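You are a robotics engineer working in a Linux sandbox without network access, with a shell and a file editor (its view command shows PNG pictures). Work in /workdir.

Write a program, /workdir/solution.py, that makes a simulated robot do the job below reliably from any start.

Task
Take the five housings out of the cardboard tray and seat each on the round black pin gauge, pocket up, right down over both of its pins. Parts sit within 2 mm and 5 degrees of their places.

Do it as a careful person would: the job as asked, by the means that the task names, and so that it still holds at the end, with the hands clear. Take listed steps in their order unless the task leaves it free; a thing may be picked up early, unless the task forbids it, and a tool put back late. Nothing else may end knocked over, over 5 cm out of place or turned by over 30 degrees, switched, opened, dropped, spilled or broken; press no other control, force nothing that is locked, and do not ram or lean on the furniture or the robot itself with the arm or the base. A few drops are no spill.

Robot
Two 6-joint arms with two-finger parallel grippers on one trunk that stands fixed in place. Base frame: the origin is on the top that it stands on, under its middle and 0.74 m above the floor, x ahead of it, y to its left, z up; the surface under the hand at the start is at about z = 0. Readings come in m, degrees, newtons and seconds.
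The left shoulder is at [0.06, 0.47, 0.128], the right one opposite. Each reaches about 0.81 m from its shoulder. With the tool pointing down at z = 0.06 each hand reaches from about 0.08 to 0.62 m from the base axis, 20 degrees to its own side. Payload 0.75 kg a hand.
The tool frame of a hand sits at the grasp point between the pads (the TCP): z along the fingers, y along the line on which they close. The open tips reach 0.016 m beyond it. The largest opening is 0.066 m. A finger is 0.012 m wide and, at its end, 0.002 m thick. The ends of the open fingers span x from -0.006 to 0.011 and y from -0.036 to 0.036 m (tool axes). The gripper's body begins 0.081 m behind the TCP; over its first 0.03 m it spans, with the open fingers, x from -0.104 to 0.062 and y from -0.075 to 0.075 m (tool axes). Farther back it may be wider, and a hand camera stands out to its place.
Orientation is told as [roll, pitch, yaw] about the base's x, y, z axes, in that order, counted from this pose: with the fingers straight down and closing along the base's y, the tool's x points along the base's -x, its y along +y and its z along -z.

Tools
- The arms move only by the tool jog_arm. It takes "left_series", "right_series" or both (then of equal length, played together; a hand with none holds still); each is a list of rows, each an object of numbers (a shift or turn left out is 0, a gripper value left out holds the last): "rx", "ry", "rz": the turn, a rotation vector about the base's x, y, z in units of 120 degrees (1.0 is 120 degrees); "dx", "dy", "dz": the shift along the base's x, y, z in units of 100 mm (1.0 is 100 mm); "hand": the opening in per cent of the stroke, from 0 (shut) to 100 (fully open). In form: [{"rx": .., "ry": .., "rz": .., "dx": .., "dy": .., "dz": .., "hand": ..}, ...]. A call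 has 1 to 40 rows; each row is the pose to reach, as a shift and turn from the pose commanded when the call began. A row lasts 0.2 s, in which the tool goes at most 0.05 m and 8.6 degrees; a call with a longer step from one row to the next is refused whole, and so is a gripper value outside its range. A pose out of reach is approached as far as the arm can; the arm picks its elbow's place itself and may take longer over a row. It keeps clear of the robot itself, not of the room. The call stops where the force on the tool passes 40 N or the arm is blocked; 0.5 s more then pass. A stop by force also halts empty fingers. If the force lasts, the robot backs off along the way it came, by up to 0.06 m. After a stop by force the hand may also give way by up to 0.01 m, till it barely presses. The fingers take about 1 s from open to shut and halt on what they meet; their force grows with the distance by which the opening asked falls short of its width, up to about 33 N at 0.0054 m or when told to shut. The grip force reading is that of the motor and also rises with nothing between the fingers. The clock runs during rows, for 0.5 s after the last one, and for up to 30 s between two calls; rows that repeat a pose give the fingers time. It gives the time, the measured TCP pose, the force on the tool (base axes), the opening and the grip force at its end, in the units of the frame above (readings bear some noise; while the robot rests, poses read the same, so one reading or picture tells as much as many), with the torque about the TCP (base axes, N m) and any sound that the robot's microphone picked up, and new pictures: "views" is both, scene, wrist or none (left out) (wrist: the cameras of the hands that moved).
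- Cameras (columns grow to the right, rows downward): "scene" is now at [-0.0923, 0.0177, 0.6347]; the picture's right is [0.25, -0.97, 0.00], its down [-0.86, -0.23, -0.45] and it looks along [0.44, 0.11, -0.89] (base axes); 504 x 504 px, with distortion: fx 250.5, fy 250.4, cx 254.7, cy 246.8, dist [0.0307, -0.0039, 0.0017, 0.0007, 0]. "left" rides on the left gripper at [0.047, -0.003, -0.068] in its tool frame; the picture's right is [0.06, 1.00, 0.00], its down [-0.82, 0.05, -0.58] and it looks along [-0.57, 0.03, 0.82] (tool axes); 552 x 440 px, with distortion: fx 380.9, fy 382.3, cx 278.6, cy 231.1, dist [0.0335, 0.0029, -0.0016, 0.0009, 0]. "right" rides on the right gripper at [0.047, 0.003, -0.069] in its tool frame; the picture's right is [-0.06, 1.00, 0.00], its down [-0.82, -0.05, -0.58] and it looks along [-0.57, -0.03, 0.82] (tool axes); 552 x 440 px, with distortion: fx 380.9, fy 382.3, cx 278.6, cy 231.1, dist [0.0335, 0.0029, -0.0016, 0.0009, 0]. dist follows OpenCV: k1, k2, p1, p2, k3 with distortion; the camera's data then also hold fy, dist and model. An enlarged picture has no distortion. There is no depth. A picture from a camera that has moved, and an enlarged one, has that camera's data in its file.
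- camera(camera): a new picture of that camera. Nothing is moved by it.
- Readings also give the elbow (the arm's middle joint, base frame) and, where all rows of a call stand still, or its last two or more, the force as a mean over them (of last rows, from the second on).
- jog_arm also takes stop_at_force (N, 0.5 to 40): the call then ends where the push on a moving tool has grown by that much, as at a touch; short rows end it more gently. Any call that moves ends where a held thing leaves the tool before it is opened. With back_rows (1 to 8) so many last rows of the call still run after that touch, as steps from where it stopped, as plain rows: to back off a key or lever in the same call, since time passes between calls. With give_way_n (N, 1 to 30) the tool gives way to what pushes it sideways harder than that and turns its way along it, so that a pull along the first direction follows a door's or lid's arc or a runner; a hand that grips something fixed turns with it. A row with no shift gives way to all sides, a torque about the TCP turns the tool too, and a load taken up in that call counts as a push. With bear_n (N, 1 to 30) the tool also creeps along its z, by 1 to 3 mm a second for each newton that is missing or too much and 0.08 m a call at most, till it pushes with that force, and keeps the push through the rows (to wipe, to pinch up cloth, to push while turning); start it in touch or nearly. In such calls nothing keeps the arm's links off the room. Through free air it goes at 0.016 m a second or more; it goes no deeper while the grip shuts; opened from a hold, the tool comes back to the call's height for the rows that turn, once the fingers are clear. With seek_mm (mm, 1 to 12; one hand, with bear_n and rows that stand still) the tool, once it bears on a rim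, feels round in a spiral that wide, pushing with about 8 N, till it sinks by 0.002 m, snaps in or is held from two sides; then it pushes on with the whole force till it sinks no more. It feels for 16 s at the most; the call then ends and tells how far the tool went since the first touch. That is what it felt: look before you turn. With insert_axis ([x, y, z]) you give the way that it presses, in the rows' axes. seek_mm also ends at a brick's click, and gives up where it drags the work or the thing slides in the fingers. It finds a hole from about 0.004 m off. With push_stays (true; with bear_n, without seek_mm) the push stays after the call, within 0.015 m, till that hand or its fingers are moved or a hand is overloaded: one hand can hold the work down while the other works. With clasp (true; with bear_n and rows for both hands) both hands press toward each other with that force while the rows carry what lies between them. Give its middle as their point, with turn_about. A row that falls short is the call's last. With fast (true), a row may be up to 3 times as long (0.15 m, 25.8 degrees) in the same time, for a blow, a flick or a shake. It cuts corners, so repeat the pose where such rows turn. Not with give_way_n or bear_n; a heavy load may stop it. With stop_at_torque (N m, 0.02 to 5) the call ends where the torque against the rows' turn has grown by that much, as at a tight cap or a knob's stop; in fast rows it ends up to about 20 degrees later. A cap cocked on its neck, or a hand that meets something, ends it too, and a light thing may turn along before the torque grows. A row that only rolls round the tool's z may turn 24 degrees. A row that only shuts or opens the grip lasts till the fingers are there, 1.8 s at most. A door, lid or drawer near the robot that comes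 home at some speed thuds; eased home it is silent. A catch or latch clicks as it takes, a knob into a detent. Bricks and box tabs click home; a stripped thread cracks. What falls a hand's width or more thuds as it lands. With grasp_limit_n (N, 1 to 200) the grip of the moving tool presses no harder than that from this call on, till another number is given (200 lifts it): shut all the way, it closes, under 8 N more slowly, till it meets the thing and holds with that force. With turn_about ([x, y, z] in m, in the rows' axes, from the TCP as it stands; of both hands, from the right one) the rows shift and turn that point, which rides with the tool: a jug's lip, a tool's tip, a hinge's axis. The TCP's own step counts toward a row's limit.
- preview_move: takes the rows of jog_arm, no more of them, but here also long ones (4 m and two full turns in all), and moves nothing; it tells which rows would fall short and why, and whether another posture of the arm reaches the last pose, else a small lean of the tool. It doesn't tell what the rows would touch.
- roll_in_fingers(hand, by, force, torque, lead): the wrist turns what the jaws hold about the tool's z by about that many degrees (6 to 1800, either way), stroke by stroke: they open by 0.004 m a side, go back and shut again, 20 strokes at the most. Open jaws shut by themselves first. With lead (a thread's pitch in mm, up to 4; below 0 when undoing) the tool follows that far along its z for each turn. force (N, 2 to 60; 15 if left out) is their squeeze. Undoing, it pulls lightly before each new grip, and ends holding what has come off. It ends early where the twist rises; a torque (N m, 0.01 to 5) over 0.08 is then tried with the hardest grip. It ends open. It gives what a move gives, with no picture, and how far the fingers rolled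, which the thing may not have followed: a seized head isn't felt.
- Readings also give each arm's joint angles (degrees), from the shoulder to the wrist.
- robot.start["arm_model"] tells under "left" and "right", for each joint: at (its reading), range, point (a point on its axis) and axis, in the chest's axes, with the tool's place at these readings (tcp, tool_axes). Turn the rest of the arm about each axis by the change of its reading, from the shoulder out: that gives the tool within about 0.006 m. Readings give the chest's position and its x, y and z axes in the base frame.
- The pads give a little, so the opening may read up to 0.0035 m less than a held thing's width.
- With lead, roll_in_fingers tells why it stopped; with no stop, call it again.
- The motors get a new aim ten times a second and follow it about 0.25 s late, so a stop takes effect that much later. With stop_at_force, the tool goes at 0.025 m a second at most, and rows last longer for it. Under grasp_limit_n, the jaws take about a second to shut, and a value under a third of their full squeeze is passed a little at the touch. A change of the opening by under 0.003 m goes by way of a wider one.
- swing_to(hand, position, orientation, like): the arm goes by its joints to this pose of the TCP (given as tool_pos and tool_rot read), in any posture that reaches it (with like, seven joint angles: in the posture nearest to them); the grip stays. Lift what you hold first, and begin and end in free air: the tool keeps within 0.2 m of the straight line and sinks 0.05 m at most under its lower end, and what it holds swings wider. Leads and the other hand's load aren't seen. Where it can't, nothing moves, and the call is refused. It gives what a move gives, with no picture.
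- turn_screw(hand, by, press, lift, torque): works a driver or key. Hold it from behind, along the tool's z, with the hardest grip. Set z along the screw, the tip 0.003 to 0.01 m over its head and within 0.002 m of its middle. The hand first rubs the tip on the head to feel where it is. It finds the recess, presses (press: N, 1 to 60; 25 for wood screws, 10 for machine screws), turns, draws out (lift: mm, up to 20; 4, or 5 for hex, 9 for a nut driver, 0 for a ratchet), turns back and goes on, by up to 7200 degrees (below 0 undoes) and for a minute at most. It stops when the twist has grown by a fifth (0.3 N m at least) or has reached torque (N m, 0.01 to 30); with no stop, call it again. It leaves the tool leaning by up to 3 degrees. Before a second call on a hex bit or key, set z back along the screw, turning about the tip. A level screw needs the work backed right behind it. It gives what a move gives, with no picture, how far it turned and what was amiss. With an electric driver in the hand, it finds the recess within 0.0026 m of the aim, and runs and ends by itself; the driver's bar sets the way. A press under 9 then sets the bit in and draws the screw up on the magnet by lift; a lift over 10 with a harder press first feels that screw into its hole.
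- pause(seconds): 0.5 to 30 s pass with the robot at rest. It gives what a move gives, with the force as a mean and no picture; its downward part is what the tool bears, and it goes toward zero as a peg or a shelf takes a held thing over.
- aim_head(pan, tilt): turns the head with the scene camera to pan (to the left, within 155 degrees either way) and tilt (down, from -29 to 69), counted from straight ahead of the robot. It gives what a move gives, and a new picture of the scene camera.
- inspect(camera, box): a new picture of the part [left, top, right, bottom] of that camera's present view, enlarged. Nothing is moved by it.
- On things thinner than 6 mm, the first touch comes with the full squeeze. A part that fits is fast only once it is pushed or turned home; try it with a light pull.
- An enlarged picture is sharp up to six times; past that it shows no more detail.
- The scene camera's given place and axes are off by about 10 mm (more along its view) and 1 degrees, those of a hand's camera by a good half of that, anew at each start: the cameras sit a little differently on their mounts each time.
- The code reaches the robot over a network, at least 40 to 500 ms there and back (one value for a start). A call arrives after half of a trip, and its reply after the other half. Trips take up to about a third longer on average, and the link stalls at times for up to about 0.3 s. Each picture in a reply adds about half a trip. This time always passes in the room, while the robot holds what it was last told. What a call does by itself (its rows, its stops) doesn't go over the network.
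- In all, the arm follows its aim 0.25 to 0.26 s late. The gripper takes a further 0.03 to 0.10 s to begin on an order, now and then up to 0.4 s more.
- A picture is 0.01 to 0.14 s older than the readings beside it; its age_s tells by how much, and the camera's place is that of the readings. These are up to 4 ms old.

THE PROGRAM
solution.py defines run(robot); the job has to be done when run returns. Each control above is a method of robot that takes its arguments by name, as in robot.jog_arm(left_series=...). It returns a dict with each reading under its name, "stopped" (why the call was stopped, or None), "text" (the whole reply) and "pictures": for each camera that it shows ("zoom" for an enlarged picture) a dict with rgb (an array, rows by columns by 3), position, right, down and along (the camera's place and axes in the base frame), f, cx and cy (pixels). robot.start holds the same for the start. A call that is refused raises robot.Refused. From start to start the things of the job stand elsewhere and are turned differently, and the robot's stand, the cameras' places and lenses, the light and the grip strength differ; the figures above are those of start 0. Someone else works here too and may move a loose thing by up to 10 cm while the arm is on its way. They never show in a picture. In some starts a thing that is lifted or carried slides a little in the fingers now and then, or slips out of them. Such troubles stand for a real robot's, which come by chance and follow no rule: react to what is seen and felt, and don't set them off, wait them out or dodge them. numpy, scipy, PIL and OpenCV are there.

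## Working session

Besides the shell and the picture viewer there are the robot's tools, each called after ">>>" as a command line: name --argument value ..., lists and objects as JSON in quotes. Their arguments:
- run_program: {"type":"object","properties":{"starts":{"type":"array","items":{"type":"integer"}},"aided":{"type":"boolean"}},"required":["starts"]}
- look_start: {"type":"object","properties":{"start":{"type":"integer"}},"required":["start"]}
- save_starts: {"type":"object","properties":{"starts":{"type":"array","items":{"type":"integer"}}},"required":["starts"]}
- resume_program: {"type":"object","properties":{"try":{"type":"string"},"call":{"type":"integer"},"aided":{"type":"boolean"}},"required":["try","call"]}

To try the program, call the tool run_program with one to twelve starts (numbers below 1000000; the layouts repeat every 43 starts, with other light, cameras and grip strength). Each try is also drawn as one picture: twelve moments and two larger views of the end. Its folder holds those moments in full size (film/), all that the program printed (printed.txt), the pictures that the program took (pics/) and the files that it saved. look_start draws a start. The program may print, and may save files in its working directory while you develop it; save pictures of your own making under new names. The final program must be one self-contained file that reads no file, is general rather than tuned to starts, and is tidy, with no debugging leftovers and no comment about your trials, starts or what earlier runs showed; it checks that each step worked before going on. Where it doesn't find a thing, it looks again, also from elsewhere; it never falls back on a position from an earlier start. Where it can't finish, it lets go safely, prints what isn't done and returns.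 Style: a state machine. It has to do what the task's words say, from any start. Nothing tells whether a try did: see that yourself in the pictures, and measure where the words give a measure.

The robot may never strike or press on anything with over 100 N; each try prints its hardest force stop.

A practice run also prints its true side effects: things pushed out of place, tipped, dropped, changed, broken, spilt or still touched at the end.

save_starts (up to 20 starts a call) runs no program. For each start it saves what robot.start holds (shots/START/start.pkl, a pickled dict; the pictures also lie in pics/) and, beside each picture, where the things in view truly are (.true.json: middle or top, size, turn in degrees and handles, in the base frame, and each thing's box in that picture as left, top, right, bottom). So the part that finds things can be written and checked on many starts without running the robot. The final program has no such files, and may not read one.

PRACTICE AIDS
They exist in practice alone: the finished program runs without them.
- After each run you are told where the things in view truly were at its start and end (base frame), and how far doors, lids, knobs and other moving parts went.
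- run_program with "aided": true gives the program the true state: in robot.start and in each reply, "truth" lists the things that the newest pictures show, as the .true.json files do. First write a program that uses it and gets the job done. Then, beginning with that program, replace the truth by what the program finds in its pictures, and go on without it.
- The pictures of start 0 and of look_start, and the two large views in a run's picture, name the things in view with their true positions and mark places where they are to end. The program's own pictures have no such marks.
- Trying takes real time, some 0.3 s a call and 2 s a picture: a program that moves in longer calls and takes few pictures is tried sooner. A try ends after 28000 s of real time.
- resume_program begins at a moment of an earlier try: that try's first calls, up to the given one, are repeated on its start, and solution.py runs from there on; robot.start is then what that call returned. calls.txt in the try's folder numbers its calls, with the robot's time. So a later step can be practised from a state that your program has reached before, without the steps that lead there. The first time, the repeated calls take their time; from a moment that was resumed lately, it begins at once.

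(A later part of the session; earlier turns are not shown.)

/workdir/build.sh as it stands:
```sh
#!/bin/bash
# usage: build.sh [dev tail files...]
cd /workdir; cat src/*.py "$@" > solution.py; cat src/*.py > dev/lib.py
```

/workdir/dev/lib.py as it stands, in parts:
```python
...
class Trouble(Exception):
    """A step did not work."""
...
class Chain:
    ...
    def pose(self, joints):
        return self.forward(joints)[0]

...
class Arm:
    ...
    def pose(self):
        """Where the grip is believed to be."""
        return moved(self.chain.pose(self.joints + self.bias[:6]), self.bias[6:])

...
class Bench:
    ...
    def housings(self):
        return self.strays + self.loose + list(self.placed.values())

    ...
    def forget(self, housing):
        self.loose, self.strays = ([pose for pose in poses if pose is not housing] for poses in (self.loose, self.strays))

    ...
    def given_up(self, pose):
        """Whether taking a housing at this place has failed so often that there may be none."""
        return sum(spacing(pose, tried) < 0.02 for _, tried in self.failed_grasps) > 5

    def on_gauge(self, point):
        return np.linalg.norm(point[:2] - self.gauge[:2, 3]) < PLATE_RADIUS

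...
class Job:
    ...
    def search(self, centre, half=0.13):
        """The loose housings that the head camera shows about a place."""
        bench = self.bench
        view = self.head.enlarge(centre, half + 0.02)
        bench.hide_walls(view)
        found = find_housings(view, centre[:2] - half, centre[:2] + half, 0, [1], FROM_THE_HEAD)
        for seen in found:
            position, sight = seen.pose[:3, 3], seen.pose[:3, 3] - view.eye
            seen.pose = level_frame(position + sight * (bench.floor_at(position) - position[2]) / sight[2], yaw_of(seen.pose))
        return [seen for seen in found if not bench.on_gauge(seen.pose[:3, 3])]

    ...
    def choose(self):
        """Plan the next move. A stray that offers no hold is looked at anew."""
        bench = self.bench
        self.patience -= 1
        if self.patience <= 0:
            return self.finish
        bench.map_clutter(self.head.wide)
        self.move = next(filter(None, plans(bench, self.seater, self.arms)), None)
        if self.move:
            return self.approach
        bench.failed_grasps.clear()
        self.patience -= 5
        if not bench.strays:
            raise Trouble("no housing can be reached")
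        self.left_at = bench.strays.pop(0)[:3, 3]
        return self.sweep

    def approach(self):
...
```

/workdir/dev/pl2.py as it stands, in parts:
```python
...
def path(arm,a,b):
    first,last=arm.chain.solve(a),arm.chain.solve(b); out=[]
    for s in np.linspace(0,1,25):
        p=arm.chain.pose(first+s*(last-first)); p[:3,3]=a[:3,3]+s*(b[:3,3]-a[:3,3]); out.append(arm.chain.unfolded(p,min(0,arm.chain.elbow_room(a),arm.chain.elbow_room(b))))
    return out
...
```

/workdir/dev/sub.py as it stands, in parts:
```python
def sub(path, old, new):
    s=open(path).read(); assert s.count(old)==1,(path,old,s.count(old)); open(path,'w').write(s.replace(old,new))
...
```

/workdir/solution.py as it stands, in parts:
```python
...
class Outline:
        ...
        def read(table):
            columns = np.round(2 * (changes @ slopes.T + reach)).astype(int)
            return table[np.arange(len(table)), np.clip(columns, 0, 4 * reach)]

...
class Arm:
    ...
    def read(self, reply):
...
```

View /workdir/runs/025_start92/film.png

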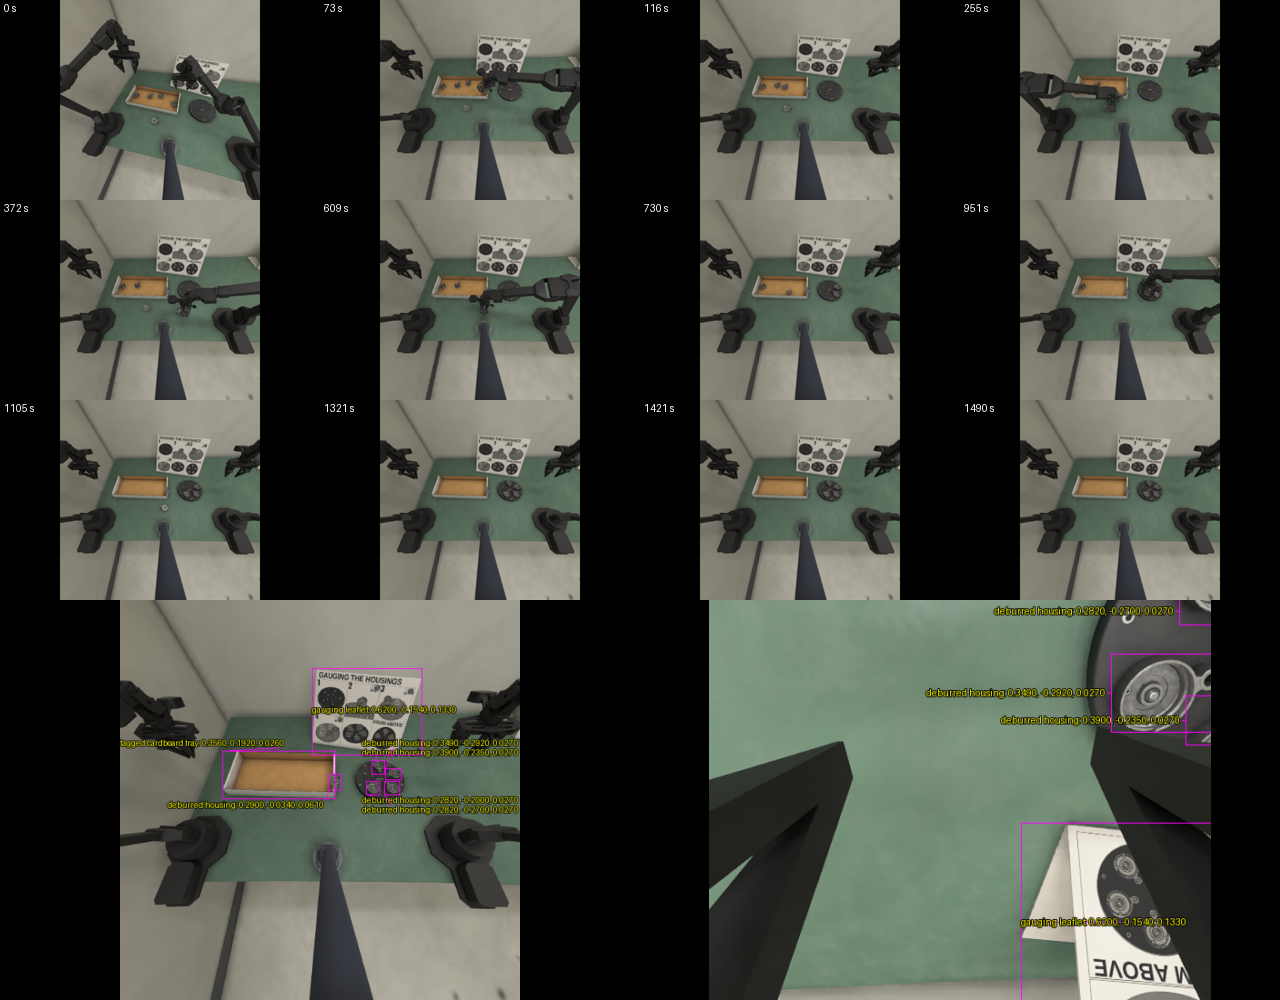

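```bash
cd /workdir && cp -r src src_old5 && cat dev/sub.py && python3 - <<'E'
import sys; sys.path.insert(0,'dev')
from sub import *
sub(F,'''        """Plan the next move. A stray that offers no hold is looked at anew."""''','''        """Plan the next move. A housing that offers no hold is looked at anew, from close by."""''')
sub(F,'''        bench.failed_grasps.clear()
        self.patience -= 5
        if not bench.strays:
            raise Trouble("no housing can be reached")
        self.left_at = bench.strays.pop(0)[:3, 3]
        return self.sweep
''','''        housing = bench.housings()[0]
        bench.forget(housing)
        bench.failed_grasps.clear()
        self.left_at = housing[:3, 3]
        self.patience -= 5
        return self.sweep
''')
sub(F,'''        return [seen for seen in found if not bench.on_gauge(seen.pose[:3, 3])]''','''        return [seen for seen in found if not (bench.on_gauge(seen.pose[:3, 3]) or bench.given_up(seen.pose))]''')
E
sed -n 1,300p src/b_vision.py
```

```text
def sub(path, old, new):
    s=open(path).read(); assert s.count(old)==1,(path,old,s.count(old)); open(path,'w').write(s.replace(old,new))
A,B,C,D,E,F=['/workdir/src/'+n+'.py' for n in('a_geometry','b_vision','c_arm','d_bench','e_plan','f_job')]
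# ---------------------------------------------------------------- pictures

def sample(image, pixels):
    """Bilinear samples of an image; zero outside it."""
    flat = np.clip(np.asarray(pixels, np.float32).reshape(-1, 2), -1e4, 1e4)
    count = len(flat)
    padded = np.pad(flat, ((0, -count % 1024), (0, 0))).reshape(-1, 1024, 2)
    values = cv2.remap(image, padded, None, cv2.INTER_LINEAR, borderMode=cv2.BORDER_CONSTANT)
    return values.reshape(-1, *image.shape[2:])[:count].reshape(np.shape(pixels)[:-1] + image.shape[2:])


def direction_field(image, blur, faint=0.02):
    """Edge directions as doubled-angle vectors, near unit length on any distinct edge."""
    smooth = np.log(cv2.GaussianBlur(image.astype(np.float32), (0, 0), blur) + 15)
    slope = cv2.Sobel(smooth, cv2.CV_32F, 1, 0) / 8 + 1j * cv2.Sobel(smooth, cv2.CV_32F, 0, 1) / 8
    doubled = (slope ** 2).sum(2)
    doubled /= np.abs(doubled) + faint ** 2
    return np.dstack([doubled.real, doubled.imag]).astype(np.float32)


def doubled_angles(normals):
    return np.c_[normals[:, 0] ** 2 - normals[:, 1] ** 2, 2 * normals[:, 0] * normals[:, 1]]


def distinctness(strength):
    return np.clip((strength - 0.02) / 0.06, 0, 1)


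def camera_pose(picture):
    return frame_from_axes([picture["right"], picture["down"], picture["along"]], picture["position"])


def peaks(score, reach, least):
    """Indices of the local maxima of an array, best first."""
    found = np.argwhere((score == ndimage.maximum_filter(score, reach)) & (score > least))
    return found[np.argsort(-score[tuple(found.T)])]


class View:
    """A picture together with the believed pose of its camera."""

    def __init__(self, picture, pose):
        self.rgb = picture["rgb"]
        self.pose = pose
        self.focal = np.array([picture["f"], picture.get("fy", picture["f"])], float)
        self.centre = np.array([picture["cx"], picture["cy"]], float)
        self.distortion = np.array(picture.get("dist", np.zeros(5)), float)
        self.size = np.array(self.rgb.shape[1::-1])
        self.smooth = cv2.GaussianBlur(self.rgb.astype(np.float32), (0, 0), 0.7)
        self.clear = np.zeros(self.rgb.shape[:2], np.float32)
        self.clear[3:-3, 3:-3] = 1
        self.field = direction_field(self.rgb, 1.0, min(0.03, 0.01 + 0.0002 * np.median(self.rgb)))

    @property
    def eye(self):
        return self.pose[:3, 3]

    def project(self, points):
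        local = (np.asarray(points, float) - self.eye) @ self.pose[:3, :3]
        x, y = np.moveaxis(np.clip(local[..., :2] / np.maximum(local[..., 2:], 1e-3), -2, 2), -1, 0)
        k1, k2, p1, p2, k3 = self.distortion
        r = x * x + y * y
        gain = 1 + r * (k1 + r * (k2 + r * k3))
        bent = [x * gain + 2 * p1 * x * y + p2 * (r + 2 * x * x), y * gain + p1 * (r + 2 * y * y) + 2 * p2 * x * y]
        return np.stack(bent, -1) * self.focal + self.centre

    def pixels_per_metre(self, point):
        return self.focal[0] / max((point - self.eye) @ self.pose[:3, 2], 0.02)

    def gap(self, first, second):
        """How far apart the middles of two housings are across the line of sight."""
        return np.linalg.norm(np.cross(unit(place(first, MIDDLE) - self.eye), place(second, MIDDLE) - self.eye))

    def shows(self, pixels):
        return sample(self.clear, pixels) > 0.99

    def hide(self, points, margin=3):
        """Leave out the part of the picture that the hull of these points covers."""
        points = np.linspace(points[:, None], points[None], 40).reshape(-1, 3)
        local = place(inverse(self.pose), points)
        ahead = np.abs(local[:, :2]).max(1) < 1.5 * local[:, 2]
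        if ahead.any():
            hull = cv2.convexHull(np.round(self.project(points[ahead])).astype(np.int32))
            cv2.fillConvexPoly(self.clear, hull, 0)
            cv2.polylines(self.clear, [hull], True, 0, 2 * margin)

    def plan(self, low, high, height, step):
        """The level plane at this height seen from above: places, colours and what is in view."""
        xs, ys = (np.arange(a, b, step) for a, b in zip(low, high))
        points = grid(xs, ys, [height]).reshape(len(xs), len(ys), 3)
        shrink = self.pixels_per_metre(points[len(xs) // 2, len(ys) // 2]) * step
        image = cv2.GaussianBlur(self.rgb.astype(np.float32), (0, 0), max(0.3, 0.4 * shrink))
        pixels = self.project(points)
        return points, sample(image, pixels), self.shows(pixels)


# ---------------------------------------------------------------- edge models

def leeway(shift, height, tilt, turn):
    """How far a thing may be from an expected pose, in its own axes; the angles are in degrees."""
    return np.array([shift, shift, height, tilt * DEG, tilt * DEG, turn * DEG])


class Outline:
    """Points on a thing's edges, with tangents, and the names of the parts they lie on.

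    sense is +1 where the picture is darker to the tangent's right, -1 where it is brighter,
    and 0 where it may be either.
    """

    def __init__(self, pieces, facing=None):
        self.pieces, self.facing = pieces, facing
        self.points = np.vstack([piece[1] for piece in pieces])
        self.tangents = np.vstack([piece[2] for piece in pieces])
        self.parts = np.concatenate([[piece[0]] * len(piece[1]) for piece in pieces])
        self.sense = np.concatenate([np.broadcast_to(piece[3], len(piece[1])) for piece in pieces])

    def only(self, *parts):
        return Outline([piece for piece in self.pieces if piece[0] in parts], self.facing)

    def on(self, *parts):
        return np.isin(self.parts, parts)

    def piece(self, part, chosen, pose):
        """The chosen points, moved by a pose, as a piece of another outline."""
        return part, place(pose, self.points[chosen]), self.tangents[chosen] @ pose[:3, :3].T, self.sense[chosen]

    def faces(self, view, pose):
        """Which points the thing itself does not hide."""
        return self.facing(self, place(inverse(pose), view.eye)) if self.facing else np.ones(len(self.points), bool)

    def project(self, view, pose):
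        """Pixels, unit normals and visibility of the points."""
        pixels = view.project(place(pose, self.points))
        along = view.project(place(pose, self.points + 1e-4 * self.tangents)) - pixels
        along /= np.linalg.norm(along, axis=1, keepdims=True) + 1e-12
        return pixels, np.c_[-along[:, 1], along[:, 0]], view.shows(pixels) & self.faces(view, pose)

    def agreement(self, view, pose):
        """How well the picture's edges run along each point that shows, from -1 to 1."""
        pixels, normals, shown = self.project(view, pose)
        return (sample(view.field, pixels) * doubled_angles(normals)).sum(1)[shown]

    def quality(self, view, pose, least_share=0.3):
        """Mean agreement, lessened where less than this share of the points shows."""
        values = self.agreement(view, pose)
        return values.sum() / max(len(values), least_share * len(self.points))

    def support(self, view, pose):
        """Mean agreement, lessened where few points show or the edges all run one way, as on a wall."""
        pixels, normals, shown = self.project(view, pose)
        directions = doubled_angles(normals[shown])
        values = (sample(view.field, pixels)[shown] * directions).sum(1)
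        weights = np.maximum(values, 0)
        straightness = np.linalg.norm(weights @ directions) / (weights.sum() + 1e-9)
        return (values.sum() * (1 - straightness ** 4) + 9) / (len(values) + 30)

    def slopes(self, view, pose, pixels, normals):
        """How the points move along their normals as the thing shifts and turns."""
        nudged = np.array([place(pose @ frame(nudge[:3], nudge[3:]), self.points) for nudge in np.eye(6) * 1e-5])
        return ((view.project(nudged) - pixels) * normals).sum(2).T * 1e5

    def edges_across(self, view, pixels, normals, reach):
        """The edges on each point's normal, in half pixels: their offsets and their strengths."""
        steps = np.arange(-reach - 1, reach + 1.1, 0.5)
        profile = sample(view.smooth, pixels[:, None] + normals[:, None] * steps[:, None])
        slope = (profile[:, :-2] - profile[:, 2:]) / (profile.mean((1, 2), keepdims=True) + 20)
        strength = np.linalg.norm(slope, axis=2)
        before, top, after = strength[:, :-2], strength[:, 1:-1], strength[:, 2:]
        peak = (top > before) & (top >= after) & (slope[:, 1:-1].sum(2) * self.sense[:, None] >= 0)
        return steps[2:-2] + 0.25 * np.clip((before - after) / np.minimum(before - 2 * top + after, -1e-9), -1, 1), top * peak

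    def slide(self, view, pose, reach, count=20):
        """The pose, shifted level by up to reach in so many steps, at which the edges agree best."""
        pixels, normals, _ = self.project(view, pose)
        chosen = self.faces(view, pose)
        steps = span(reach, max(reach / count, 1.2 / view.pixels_per_metre(pose[:3, 3])))
        shifts = grid(steps, steps, [0])
        moves = view.project(pose[:3, 3] + shifts) - view.project(pose[:3, 3])
        field = sample(cv2.copyTo(view.field, np.uint8(view.clear)), pixels[chosen] + moves[:, None])
        return moved(pose, shifts[(field.reshape(len(shifts), -1) @ doubled_angles(normals[chosen]).ravel()).argmax()])

    def explore(self, view, pose, slack):
        """The best of many fits begun around a pose, as a single one may catch on a parallel edge."""
        pixels, normals, shown = self.project(view, pose)
        if not shown.any():
            return pose
        spread = 0.001 * view.pixels_per_metre(pose[:3, 3])
        reach = int(5 * spread) + 4
        offsets, strength = self.edges_across(view, pixels, normals, reach)
        places = pixels[:, None] + normals[:, None] * offsets[..., None]
        along = (sample(view.field, places) * doubled_angles(normals)[:, None]).sum(2)
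        edges = (distinctness(strength) * np.maximum(along, 0) * view.shows(places))[shown]
        slopes = self.slopes(view, pose, pixels, normals)[shown]
        normal, stiffness = slopes.T @ slopes, np.diag(slack ** -2.0)
        scatter = np.linalg.cholesky(np.linalg.inv(stiffness + normal / (len(edges) * spread ** 2)))
        changes = np.vstack([np.zeros(6), np.random.default_rng(0).standard_normal((200, 6)) @ scatter.T])
        solver = np.linalg.inv(normal + 10 * stiffness)

        def read(table):
            columns = np.round(2 * (changes @ slopes.T + reach)).astype(int)
            return table[np.arange(len(table)), np.clip(columns, 0, 4 * reach)]

        for width in (0.35 * spread + 0.8, 0.9):
            hills = ndimage.gaussian_filter1d(edges, 2 * width, axis=1) * 5 * width
            pull = np.gradient(hills, 0.5, axis=1) * width ** 2
            for _ in range(10):
                changes += (2 * read(pull) @ slopes - 10 * changes @ stiffness) @ solver
        best = changes[(read(hills).mean(1) - 0.01 * ((changes / slack) ** 2).sum(1)).argmax()]
        return pose @ frame(best[:3], best[3:])

    def fit(self, view, pose, reaches, slack):
        """Refine a pose by the edges within each of these reaches, in pixels, in turn."""
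        start, change, stiffness = pose, np.zeros(6), slack ** -2.0
        for reach in reaches:
            pixels, normals, shown = self.project(view, pose)
            offsets, strength = self.edges_across(view, pixels, normals, np.ceil(reach))
            best = np.arange(len(pixels)), (np.sqrt(strength) * np.exp(-(offsets / reach) ** 2)).argmax(1)
            gaps, weight = offsets[best], shown * distinctness(strength[best]) / max(1.0, reach / 2) ** 2
            slopes, step = self.slopes(view, pose, pixels, normals), np.zeros(6)
            for scale in reach * np.array([0.6, 0.4, 0.25, 0.2, 0.2]):
                trust = weight / (1 + ((gaps - slopes @ step) / scale) ** 2)
                normal = slopes.T @ (slopes * trust[:, None]) + np.diag(stiffness)
                step = np.linalg.solve(normal, slopes.T @ (gaps * trust) - stiffness * change)
            change = change + step
            pose = start @ frame(change[:3], change[3:])
        return pose


def arc(part, centre, radius, count, gaps=(), sense=0):
    degrees = (np.arange(count) + 0.5) * 360 / count
    for low, high in gaps:
        degrees = degrees[(degrees - low) % 360 > high - low]
    cos, sin, zero = np.cos(degrees * DEG), np.sin(degrees * DEG), 0 * degrees
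    return part, np.asarray(centre) + radius * np.c_[cos, sin, zero], np.c_[-sin, cos, zero], sense


def line(part, start, end, count, sense=0):
    start, end = np.array(start), np.array(end)
    tangent = (end - start) / np.linalg.norm(end - start)
    return part, np.linspace(start, end, count), np.tile(tangent, (count, 1)), sense


def outward_facing(outline, eye):
    """Cosine between the line of sight and each point's level outward normal."""
    sight = eye - outline.points
    outward = np.cross(outline.tangents, (0, 0, 1))
    return (sight * outward).sum(1) / np.linalg.norm(sight, axis=1)


def housing_facing(outline, eye):
    points, sight = outline.points, eye - outline.points

    def radius_at(height):
        crossing = points + sight * ((height - points[:, 2]) / sight[:, 2])[:, None]
        return np.hypot(crossing[:, 0], crossing[:, 1])

    shown = ~outline.on("step", "floor", "boss", "hole") | (radius_at(HOUSING_HEIGHT) < POCKET_RADIUS - 0.0008)
    shown &= ~outline.on("foot") | (outward_facing(outline, eye) > 0.12)
    return shown & ~(outline.on("floor") & (radius_at(0.0082) < 0.0085))


def gauge_facing(outline, eye):
    facing = outward_facing(outline, eye)
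    return np.select([outline.on("foot"), outline.on("edge")], [facing > 0.1, facing < -0.05], True)


def tray_facing(outline, eye):
    return ~outline.on("foot") | (outward_facing(outline, eye) > 0.1)


def housing_outline():
    """The edges that show from above."""
    top, ear = (0, 0, HOUSING_HEIGHT), (EAR_OFFSET, 0, HOUSING_HEIGHT + 0.0001)
    gap = (NOTCH[0] - 12, NOTCH[1] + 3)
    return Outline([
        arc("rim", top, BODY_RADIUS, 110, [gap, (-16, 16)]),
        arc("pocket", top, POCKET_RADIUS, 100, [gap], sense=-1),
        arc("foot", (0, 0, 0.0003), BODY_RADIUS, 70, [(-35, 35)]),
        arc("step", (0, 0, STEP_HEIGHT), STEP_RADIUS, 50, [(139, 160), (240, 261)]),
        arc("floor", (0, 0, 0.00278), 0.01257, 40),
        arc("boss", (0, 0, 0.00822), 0.00778, 36),
        arc("boss", (0, 0, 0.00822), 0.00517, 36),
        arc("ear", ear, EAR_RADIUS, 40, [(130, 230)]),
        arc("ear", ear, 0.00431, 30),
        *(arc("hole", hole, 0.00123, 12, sense=-1) for hole in SCREW_HOLES),
    ], housing_facing)


def side_pieces():
    """The housing's further edges, which show from the side or from behind."""
    ear = (EAR_OFFSET, 0, 0)
    corners = BODY_RADIUS * np.c_[np.cos(np.radians(NOTCH)), np.sin(np.radians(NOTCH))]
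    return [arc("bore", (0, 0, 0), 0.00517, 24), arc("ear", ear, EAR_RADIUS, 30, [(130, 230)]), arc("ear", ear, 0.00431, 18),
            arc("notch", (0, 0, NOTCH_HEIGHT), BODY_RADIUS, 110, [(NOTCH[1], NOTCH[0] + 360)]),
            *(line("notch", (*corner, 0.0135), (*corner, 0.0165), 3) for corner in corners)]


def gauge_marks():
    """Middles of the bright spots: bore pin tops, ear pin tops and screw heads."""
```

```bash
cd /workdir && sed -n 300,600p src/b_vision.py
```

```text
    """Middles of the bright spots: bore pin tops, ear pin tops and screw heads."""
    rings = [(STATION_RADIUS, BORE_PIN_HEIGHT, 0), (STATION_RADIUS - EAR_OFFSET, EAR_PIN_HEIGHT, 0), (SCREW_RADIUS, 0.001, 0.5)]
    return np.array([[place(level_frame((0, 0, 0), (k + phase) * 2 * np.pi / COUNT), (radius, 0, height))
                      for k in range(COUNT)] for radius, height, phase in rings])


def gauge_outline():
    pieces = [arc("edge", (0, 0, -0.0006), PLATE_RADIUS, 120), arc("foot", (0, 0, -PLATE_HEIGHT), PLATE_RADIUS, 120)]
    for bore_pin, ear_pin, screw in zip(*GAUGE_MARKS):
        pieces += [arc("pin", bore_pin, 0.0029, 16, sense=1), arc("pin", ear_pin, 0.0023, 14, sense=1),
                   arc("screw", screw, 0.00405, 28, sense=1)]
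    return Outline(pieces, gauge_facing)


def tray_outline():
    corners = TRAY_OUTER * [(1, -1), (1, 1), (-1, 1), (-1, -1)]
    pieces = []
    for start, end, top in zip(corners, np.roll(corners, -1, 0), (0.0495, 0.0455) * 2):
        start, end = start + 0.04 * (end - start), end + 0.04 * (start - end)
        count = int(np.linalg.norm(end - start) / 0.008)
        pieces += [line("rim", (*start, top), (*end, top), count), line("foot", (*start, 0), (*end, 0), count)]
    return Outline(pieces, tray_facing)


def finger_outline(opening):
    """The fingers' silhouette as the hand camera sees it, in the grip frame."""
    inner = opening / 2 - 0.00013
    top, top_way = np.array([0.005, inner + 0.00135, 0]), np.array([0.199, 0.434, -1])
    low, low_way = np.array([-0.00494, inner, 0]), np.array([-0.358, 0.097, -1])
    sides = [(top + 0.024 * top_way, top + 0.003 * top_way, 16), ((0.003, inner, 0), (-0.003, inner, 0), 10),
             (low + 0.003 * low_way, low + 0.04 * low_way, 18)]
    return Outline([line("finger", np.multiply(start, (1, side, 1)), np.multiply(end, (1, side, 1)), count, -side)
                    for side in (-1, 1) for start, end, count in sides])


def finger_corners(opening, side, length=0.06):
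    """Corners of one finger's wedge in the grip frame."""
    inner = opening / 2
    tip = grid([-0.005, 0.005], [inner, inner + 0.002], [0])
    root = grid([-0.005 - 0.36 * length, 0.005 + 0.22 * length], [inner + 0.09 * length, inner + 0.002 + 0.42 * length], [-length])
    return np.vstack([tip, root]) * (1, side, 1)


GAUGE_MARKS = gauge_marks()
HOUSING, GAUGE, TRAY = housing_outline(), gauge_outline(), tray_outline()
RINGS, HEADING_MARKS = HOUSING.only("rim", "pocket", "foot", "step", "floor", "boss"), HOUSING.only("ear", "hole")
SIDE_PIECES = side_pieces()
PINS = GAUGE.only("pin", "screw")
BODY_HULL = np.vstack([arc("", (0, 0, z), BODY_RADIUS, 24)[1] for z in (0, HOUSING_HEIGHT)])
EAR_HULL = np.vstack([arc("", (x, 0, z), EAR_RADIUS, 12)[1] for z in (0, HOUSING_HEIGHT) for x in (0.024, EAR_OFFSET)])
HULL = np.vstack([BODY_HULL, EAR_HULL])


def hide_housing(view, pose):
    view.hide(place(pose, BODY_HULL))
    view.hide(place(pose, EAR_HULL))


def lowest(pose):
    """The height of a housing's lowest point."""
    return place(pose, HULL)[:, 2].min()


def unrest(pose):
    """How far a housing's body and ear are from both touching a level floor."""
    return abs(place(pose, EAR_HULL)[:, 2].min() - place(pose, BODY_HULL)[:, 2].min())


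def flanks(part, eye, middle, radius):
    """The two lines at which the housing's body or ear turns away from an eye."""
    x, y = eye[:2] - middle
    angles = np.arctan2(y, x) + np.arccos(min(radius / np.hypot(x, y), 1)) * np.array([-1, 1])
    return [line(part, (*foot, 0.002), (*foot, 0.015), 9) for foot in middle + radius * np.c_[np.cos(angles), np.sin(angles)]]


def behind(points, eye, middle, radius):
    """Which points the housing's body or ear hides from an eye."""
    sight, offset = eye - points, points[:, :2] - middle
    first, last = np.sort(np.clip((np.array([0.0005, HOUSING_HEIGHT - 0.0005]) - points[:, 2:]) / sight[:, 2:], 0, 1)).T
    nearest = np.clip(-(offset * sight[:, :2]).sum(1) / (sight[:, :2] ** 2).sum(1), first, last)
    return (last > first) & (np.linalg.norm(offset + nearest[:, None] * sight[:, :2], axis=1) < radius - 0.00003)


def housing_shown(view, pose):
    """The edges that a housing shows in a view from any side, evenly spread in the picture."""
    eye, body, ear = place(inverse(pose), view.eye), ((0, 0), BODY_RADIUS), ((EAR_OFFSET, 0), EAR_RADIUS)
    whole = Outline(HOUSING.pieces + SIDE_PIECES + flanks("flank", eye, *body) + flanks("ear", eye, *ear))
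    shown = np.where(whole.on("step", "floor", "boss", "hole"), housing_facing(whole, eye) & (eye[2] > HOUSING_HEIGHT),
                     ~behind(whole.points, eye, *body) & ~behind(whole.points, eye, *ear))
    cells = np.round(view.project(place(pose, whole.points)) / (0.0015 * view.pixels_per_metre(pose[:3, 3]))) @ (1, 1e4)
    chosen = np.flatnonzero(shown)[np.unique(cells[shown], return_index=True)[1]]
    marks = whole.on("ear", "hole", "notch")[chosen]
    return Outline([whole.piece("body", chosen[~marks], np.eye(4)), whole.piece("mark", chosen[marks], np.eye(4))])


# ---------------------------------------------------------------- finding things

GOOD_FIT, CLEAR_FIT = 0.5, 0.57


def find_fingers(view, grip, opening):
    """The grip frame's pose, searched near where it is expected, and the fit's quality."""
    outline = finger_outline(opening)
    _, normals, _ = outline.project(view, grip)
    across = 3 * normals * outline.sense[:, None]
    brightness = np.log(view.smooth.max(2) + 10)
    shift = np.zeros(3)
    for steps in (span(0.021, 0.0015), span(0.0015, 0.0005)):
        shifts = shift + grid(steps, steps, steps)
        pixels = view.project(place(grip, outline.points + shifts[:, None]))
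        contrast = sample(brightness, pixels - across) - sample(brightness, pixels + across)
        shift = shifts[np.clip(contrast, -0.5, 0.5).mean(1).argmax()]
    pose = outline.fit(view, grip @ frame(shift), (4, 3, 2, 2), leeway(0.01, 0.01, 0.23, 0.23))
    return pose, outline.quality(view, pose)


def ring_scores(field, radii):
    """At each pixel, how well circles of these radii about it follow the picture's edges."""
    half = int(max(radii)) + 3
    down, right = np.mgrid[-half:half + 1, -half:half + 1]
    weight = sum(np.exp(-((np.hypot(down, right) - radius) / 0.8) ** 2) for radius in radii)
    doubled = np.exp(2j * np.arctan2(down, right)) * weight / weight.sum()
    return sum(cv2.filter2D(field[..., k], -1, kernel.astype(np.float32), borderType=cv2.BORDER_CONSTANT)
               for k, kernel in enumerate((doubled.real, doubled.imag)))


def find_rims(view, low, high, floor, scales, step, least):
    """Level poses, best first, at which a housing's rim may lie."""
    points, image, seen = view.plan(low, high, floor + HOUSING_HEIGHT, step)
    field = direction_field(image, 0.8, 0.03) * ndimage.binary_erosion(seen, iterations=2)[..., None]
    scores = np.stack([ring_scores(field, np.array([BODY_RADIUS, POCKET_RADIUS]) * scale / step) for scale in scales])
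    reach = int(0.006 / step) | 1
    return [frame(view.eye + (points[row, column] - view.eye) / scales[k] - (0, 0, HOUSING_HEIGHT))
            for k, row, column in peaks(scores, (3, reach, reach), least)]


@dataclass
class Sighting:
    pose: np.ndarray
    quality: float


def best_of(*sightings):
    return max(sightings, key=lambda seen: seen.quality)


def heading_score(view, pose):
    """How much the ear and the screw holes speak for this heading, or against it; 0 if hidden."""
    return (HEADING_MARKS.agreement(view, pose) - 0.3).sum() / len(HEADING_MARKS.points)


def measure_from_aside(view, pose, slack):
    """Fit a housing that does not turn its pocket to the camera. A hidden ear is taken to rest on the floor."""
    def score(option):
        return (housing_shown(view, option).agreement(view, option) - 0.3).sum() - 200 * unrest(option)

    body = housing_shown(view, pose).only("body")
    pose = body.explore(view, body.slide(view, pose, slack[0]), slack)
    pose = max((pose @ level_frame((0, 0, 0), yaw) for yaw in sorted(span(slack[5], 4 * DEG), key=abs)), key=score)
    pose = housing_shown(view, pose).fit(view, pose, (2.5, 2, 1.5, 1.5), slack)
    return Sighting(pose, housing_shown(view, pose).support(view, pose))


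def measure_housing(view, pose, slack):
    """Fit a housing that is within this leeway of a pose."""
    eye = place(inverse(pose), view.eye)
    if eye[2] < 0.55 * np.linalg.norm(eye):
        return measure_from_aside(view, pose, slack)
    pose = RINGS.explore(view, RINGS.slide(view, pose, slack[0]), slack)
    if RINGS.quality(view, pose) > 0.3:
        turned = [pose @ level_frame((0, 0, 0), yaw) for yaw in sorted(span(slack[5], 2 * DEG), key=abs)]
        pose = HOUSING.fit(view, max(turned, key=lambda option: heading_score(view, option)), (2.5, 2, 1.5, 1.5), slack)
    return Sighting(pose, HOUSING.quality(view, pose, 0.45) + min(heading_score(view, pose), 0))


def find_housings(view, low, high, floor, scales, slack, tries=14):
    """The housings in a region of the picture, best first."""
    found = []
    for rim in find_rims(view, low, high, floor, scales, 0.001, 0.2)[:tries]:
        if not any(seen.quality > 0.7 and spacing(seen.pose, rim) < 0.035 for seen in found):
            found.append(measure_housing(view, rim, slack))
    return distinct(found)


def find_busy_places(view, low, high):
    """Places, best first, where edges of all directions crowd together as they do on a housing."""
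    points, image, seen = view.plan(low, high, BODY_RADIUS, 0.001)
    field = direction_field(image, 0.8, 0.03) * ndimage.binary_erosion(seen, iterations=2)[..., None]
    means = cv2.GaussianBlur(np.dstack([field, np.linalg.norm(field, axis=2)]), (0, 0), 15, borderType=cv2.BORDER_CONSTANT)
    return [points[row, column] for row, column in peaks(means[..., 2] - np.linalg.norm(means[..., :2], axis=2), 31, 0.06)]


def find_toppled(view, spot, floor):
    """The housing, lying any way on a floor, that best explains the picture about a place."""
    def slid(pose, reach):
        body = housing_shown(view, pose).only("body")
        shifted = body.slide(view, pose, reach, 22)
        shifted = moved(shifted, turn=np.cross(unit(pose[:3, 3] - view.eye), unit(shifted[:3, 3] - view.eye)))
        return Sighting(shifted, body.support(view, shifted))

    poses, sight = [], spot - view.eye
    for k in np.arange(0.5, 400):
        pose = level_frame((0, 0, 0), 2.4 * k) @ frame(turn=(0, np.arccos(1 - k / 200), 0)) @ frame(-MIDDLE)
        poses.append(moved(pose, spot + sight * (floor - place(pose, BODY_HULL)[:, 2].min() - spot[2]) / sight[2]))
    for reach, count in ((0.033, 80), (0.008, 8)):
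        poses = [seen.pose for seen in sorted((slid(pose, reach) for pose in poses), key=lambda seen: -seen.quality)[:count]]
    slack = leeway(0.003, 0.003, 5, 180)
    best = best_of(*(measure_housing(view, pose, slack) for pose in poses))
    return best_of(best, measure_housing(view, best.pose @ frame(2 * MIDDLE, (np.pi, 0, 0)), slack))


def distinct(sightings):
    """The good sightings, best first, one for each place."""
    kept = []
    for seen in sorted(sightings, key=lambda seen: -seen.quality):
        if seen.quality > GOOD_FIT and all(spacing(seen.pose, other.pose) > 0.035 for other in kept):
            kept.append(seen)
    return kept


def find_discs(view, low, high):
    """Places, best first, of dark discs of the gauge's size."""
    step = 0.003
    points, image, seen = view.plan(low, high, PLATE_HEIGHT, step)
    field = direction_field(image, 1.0, 0.04) * seen[..., None]
    rings = np.max([ring_scores(field, [PLATE_RADIUS * scale / step]) for scale in (0.95, 0.975, 1, 1.025, 1.05)], 0)
    brightness = np.log(image.mean(2) + 10)
    dark = cv2.blur(brightness, (45, 45)) < np.median(brightness[seen])
    return [points[row, column] for row, column in peaks(rings * dark, 31, 0.3)]


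def spot_image(view, point):
    """Small spots that are brighter than their surroundings, as the pin tops and screws are."""
    size = int(0.012 * view.pixels_per_metre(point)) | 1
    brightness = np.log(view.smooth.min(2) + 15)
    kernel = cv2.getStructuringElement(cv2.MORPH_ELLIPSE, (size, size))
    return np.clip(cv2.morphologyEx(brightness, cv2.MORPH_TOPHAT, kernel) - 0.15, 0, 0.4) * view.clear


def find_gauge(view, pose, shift, turn):
    """The gauge, searched by its pins and screws within this shift and turn of a pose."""
    marks = GAUGE_MARKS.reshape(-1, 3)
    spots = spot_image(view, pose[:3, 3])
    scale = view.pixels_per_metre(pose[:3, 3])
    sight = unit(pose[:3, 3] - view.eye)
    step = 0.003
    blurred = np.sqrt(cv2.GaussianBlur(spots, (0, 0), 0.8 * step * scale))
    shifts = grid(span(shift, step), span(shift, step), [0])
    depth = np.linalg.norm(pose[:3, 3] - view.eye)
    options = []
    for yaw, stretch in grid(span(turn, 2 * DEG), span(0.12, 0.03)):
        turned = moved(pose, sight * depth * stretch, (0, 0, yaw))
        scores = sample(blurred, view.project(place(turned, marks) + shifts[:, None])).sum(1)
        options.append((scores.max(), moved(turned, shifts[scores.argmax()])))
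    options.sort(key=lambda option: -option[0])
    reaches = np.geomspace(max(2.0, 0.004 * scale), 1.5, 7)
    fits = [GAUGE.fit(view, option, reaches, leeway(0.02, 0.02, 6, 6)) for _, option in options[:4]]
    return best_of(*(Sighting(fit, PINS.quality(view, fit, 0.17)) for fit in fits))


def measure_gauge(view, pose, stations, slack):
    """Fit the gauge, within this leeway of a pose, together with the housings on these stations."""
    clear, pieces = view.clear.copy(), []
    for seat in sorted(map(station, stations), key=lambda seat: spacing(pose @ seat, view.pose)):
        pieces.append(HOUSING.piece("mark", HOUSING.project(view, pose @ seat)[2], seat))
        hide_housing(view, pose @ seat)
    shown, marks = GAUGE.project(view, pose)[2], GAUGE.on("pin", "screw")
    whole = Outline(pieces + [GAUGE.piece("mark", shown & marks, np.eye(4)), GAUGE.piece("plate", shown & ~marks, np.eye(4))])
    view.clear = clear
    pose = whole.fit(view, whole.explore(view, whole.slide(view, pose, slack[0]), slack), (2.5, 2, 1.5, 1.5), slack)
    values = whole.only("mark").agreement(view, pose)
    return Sighting(pose, values.sum() / max(len(values), 100))


def find_tray(view, low, high):
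    """The tray, found by its brown inside."""
    points, image, seen = view.plan(low, high, TRAY_HEIGHT, 0.003)
    warmth = np.log(image[..., 0] + 10) - np.log(image[..., 2] + 10)
    warmth = cv2.GaussianBlur(warmth, (0, 0), 1.0) * seen
    usual, warmest = np.percentile(warmth[seen], [60, 98.5])
    labels, count = ndimage.label(ndimage.binary_opening(warmth > usual + 0.6 * (warmest - usual)))
    if not count:
        return None
    inside = points[labels == np.bincount(labels[labels > 0]).argmax()][:, :2]
    centre, sides, degrees = cv2.minAreaRect(inside.astype(np.float32))
    rough = level_frame((*centre, 0), (degrees + 90 * (sides[0] > sides[1])) * DEG)
    options = [rough @ frame((x, y, 0)) for x, y in grid(span(0.012, 0.004), span(0.036, 0.004))]
    options.sort(key=lambda option: -TRAY.quality(view, option))
    fits = [TRAY.fit(view, option, (3, 2, 2, 1.5), leeway(0.02, 0.0005, 0.17, 6)) for option in options[:3]]
    return best_of(*(Sighting(pose, TRAY.quality(view, pose)) for pose in fits))
```

```bash
cd /workdir && ./build.sh && awk '{n=length($0); if(n>100)a++; if(n>110)b++; if(n>120)c++; if(n>130)d++} END{print NR, a,b,c,d}' solution.py && python3 - <<'E'
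import ast,re,collections
src=open('solution.py').read(); t=ast.parse(src)
names=collections.Counter(re.findall(r'[A-Za-z_][A-Za-z_0-9]*',src))
defs=set()
for n in ast.walk(t):
    if isinstance(n,(ast.FunctionDef,ast.ClassDef)): defs.add(n.name)
    if isinstance(n,ast.Name) and isinstance(n.ctx,ast.Store): defs.add(n.id)
    if isinstance(n,ast.Attribute) and isinstance(n.ctx,ast.Store): defs.add(n.attr)
print('once:',[d for d in defs if names[d]<2])
for f in ast.walk(t):
    if isinstance(f,ast.FunctionDef):
        st={n.id for n in ast.walk(f) if isinstance(n,ast.Name) and isinstance(n.ctx,ast.Store)}|{a.arg for a in f.args.args}
        ld={n.id for n in ast.walk(f) if isinstance(n,ast.Name) and isinstance(n.ctx,ast.Load)}
        u=st-ld-{'_','self'}
        if u: print(f.name,u)
attrs_st={n.attr for n in ast.walk(t) if isinstance(n,ast.Attribute) and isinstance(n.ctx,ast.Store)}
attrs_ld={n.attr for n in ast.walk(t) if isinstance(n,ast.Attribute) and isinstance(n.ctx,ast.Load)}
print('attrs never read',attrs_st-attrs_ld)
L=src.split('\n')
for i,l in enumerate(L):
    if l.startswith('# ----'): print(i+1, [L[i-3]=='',L[i-2]=='',L[i-1]==''], l[-25:])
E
which black autopep8 yapf pycodestyle flake8 ruff 2>/dev/null; awk 'length($0)>120{print NR": "$0}' solution.py
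```

```text
1828 154 84 35 10
once: []
attrs never read set()
42 [False, True, True] ------------------- poses
127 [False, True, True] ---------------- pictures
223 [False, True, True] ------------- edge models
521 [False, True, True] ---------- finding things
718 [False, True, True] -------------------- arms
974 [False, True, True] --------------- the bench
1153 [False, True, True] ---------------- planning
1344 [False, True, True] ----------------- the job
297:         return steps[2:-2] + 0.25 * np.clip((before - after) / np.minimum(before - 2 * top + after, -1e-9), -1, 1), top * peak
420:     return [arc("bore", (0, 0, 0), 0.00517, 24), arc("ear", ear, EAR_RADIUS, 30, [(130, 230)]), arc("ear", ear, 0.00431, 18),
427:     rings = [(STATION_RADIUS, BORE_PIN_HEIGHT, 0), (STATION_RADIUS - EAR_OFFSET, EAR_PIN_HEIGHT, 0), (SCREW_RADIUS, 0.001, 0.5)]
465:     root = grid([-0.005 - 0.36 * length, 0.005 + 0.22 * length], [inner + 0.09 * length, inner + 0.002 + 0.42 * length], [-length])
498:     return [line(part, (*foot, 0.002), (*foot, 0.015), 9) for foot in middle + radius * np.c_[np.cos(angles), np.sin(angles)]]
614:     means = cv2.GaussianBlur(np.dstack([field, np.linalg.norm(field, axis=2)]), (0, 0), 15, borderType=cv2.BORDER_CONSTANT)
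615:     return [points[row, column] for row, column in peaks(means[..., 2] - np.linalg.norm(means[..., :2], axis=2), 31, 0.06)]
631:         poses = [seen.pose for seen in sorted((slid(pose, reach) for pose in poses), key=lambda seen: -seen.quality)[:count]]
693:     whole = Outline(pieces + [GAUGE.piece("mark", shown & marks, np.eye(4)), GAUGE.piece("plate", shown & ~marks, np.eye(4))])
773:         along, side = unit(way - self.upper * np.array([x * np.cos(slope), y * np.cos(slope), np.sin(slope)])), (-y, x, 0)
792:         return min(self.upper + self.fore - 0.02 - np.linalg.norm(way), np.hypot(*way[:2]) - 0.11, self.elbow_room(goal),
799:             joints = np.array([sense * self.bearing(place(goal, self.wrist)), 0.2, 1.4, sense * twist, bend, sense * roll])
862:         self.read(self.robot.swing_to(hand=self.side, position=tool[:3, 3].tolist(), orientation=angles.tolist(), like=like.tolist()))
899:         count = int(max(np.linalg.norm(goal[:3, 3] - start[:3, 3]) / stride, np.abs(last - first).max() / (5 * DEG))) + 1
1041:         self.posts += [(shoulder[:2], radius, top) for shoulder in shoulders for radius, top in ((0.08, 0.2), (0.115, 0.04))]
1056:         self.loose, self.strays = ([pose for pose in poses if pose is not housing] for poses in (self.loose, self.strays))
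1105:         return points, ndimage.binary_opening(seen & alike, iterations=2), ndimage.binary_opening(seen & ~alike, iterations=2)
1115:         view.hide(place(self.gauge, np.vstack([arc("", (0, 0, z), PLATE_RADIUS + 0.005, 24)[1] for z in (-PLATE_HEIGHT, 0.005)])), 2)
1119:         self.clutter = (ndimage.distance_transform_edt(~foreign) - ndimage.distance_transform_edt(foreign)) * self.MAP_STEP
1158:                for x in (-0.005 - 0.36 * up, 0, 0.005 + 0.22 * up) for y in (opening / 2, opening / 2 + 0.002 + 0.43 * up)]
1187:         self.promise = np.interp(tilt_of(laid) / DEG, [0, 55, 75, 100, 115, 180], [1, 0.6, 0.2, 0.15, 0.01, 0.005]) / (1 + unrest(laid) / 0.02)
1202:         failed = any(np.array_equal(grasp.grip, self.grip) and spacing(pose, housing) < 0.01 for grasp, pose in bench.failed_grasps)
1226:         self.grip = inverse(housing) @ frame(tip - behind * way, lean * way) @ level_frame((0, 0, 0), yaw) @ POINTING_DOWN
1231: CARRYING_GRASPS = ([Grasp((angle + half) * DEG, lean) for angle in range(-45, 46, 15) for half in (0, 180) for lean in LEANS]
1235:                                                 in grid(range(0, 360, 10), span(180, 15), (20, 35, 50)) if slant < abs(lean) + 21)))
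1257:                 options.append((taking * (1 - abs(grasp.angle)) + 0.1 * giving, Move(arm, housing, grasp, bench.station(number), number)))
1270:     score = np.minimum(room, 0.085) - 0.3 * np.maximum(stretch - 0.5, 0) - 0.02 * np.linalg.norm(spots - bench.gauge[:3, 3], axis=1)
1306:     postures = grid([0, 0.55 * (middle[2] - lowest(housing))], arm.chain.bearing(middle) + span(90 * DEG, 30 * DEG), LEANS)
1440:             seen.pose = level_frame(position + sight * (bench.floor_at(position) - position[2]) / sight[2], yaw_of(seen.pose))
1452:         return list(itertools.islice((seen for seen in found if seen.quality > CLEAR_FIT and not bench.given_up(seen.pose)), 1))
1459:             found = find_housings(view, centre[:2] - 0.06, centre[:2] + 0.06, housing[2, 3], np.arange(0.88, 1.13, 0.03), AT_FIRST_SIGHT, 8)
1522:             seen = best_of(seen, measure_gauge(view, seen.pose, stations, OFF_COURSE), measure_gauge(view, by_pins, stations, ON_ARRIVAL))
1596:             bench.strays = [stray for stray in bench.strays if all(wide.gap(stray, pose) > 0.02 for pose in bench.loose)]
1622:             if arm.chain.reserve(above) < 0 or bench.clearance(place(above, gripper_points(STROKE)[1]), spot).min() < 0.02:
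1655:         view = self.go_to_look(arm, housing @ move.grasp.grip @ frame((0.028, 0, -0.115) if stray else (0.012, 0, -0.1)))
```

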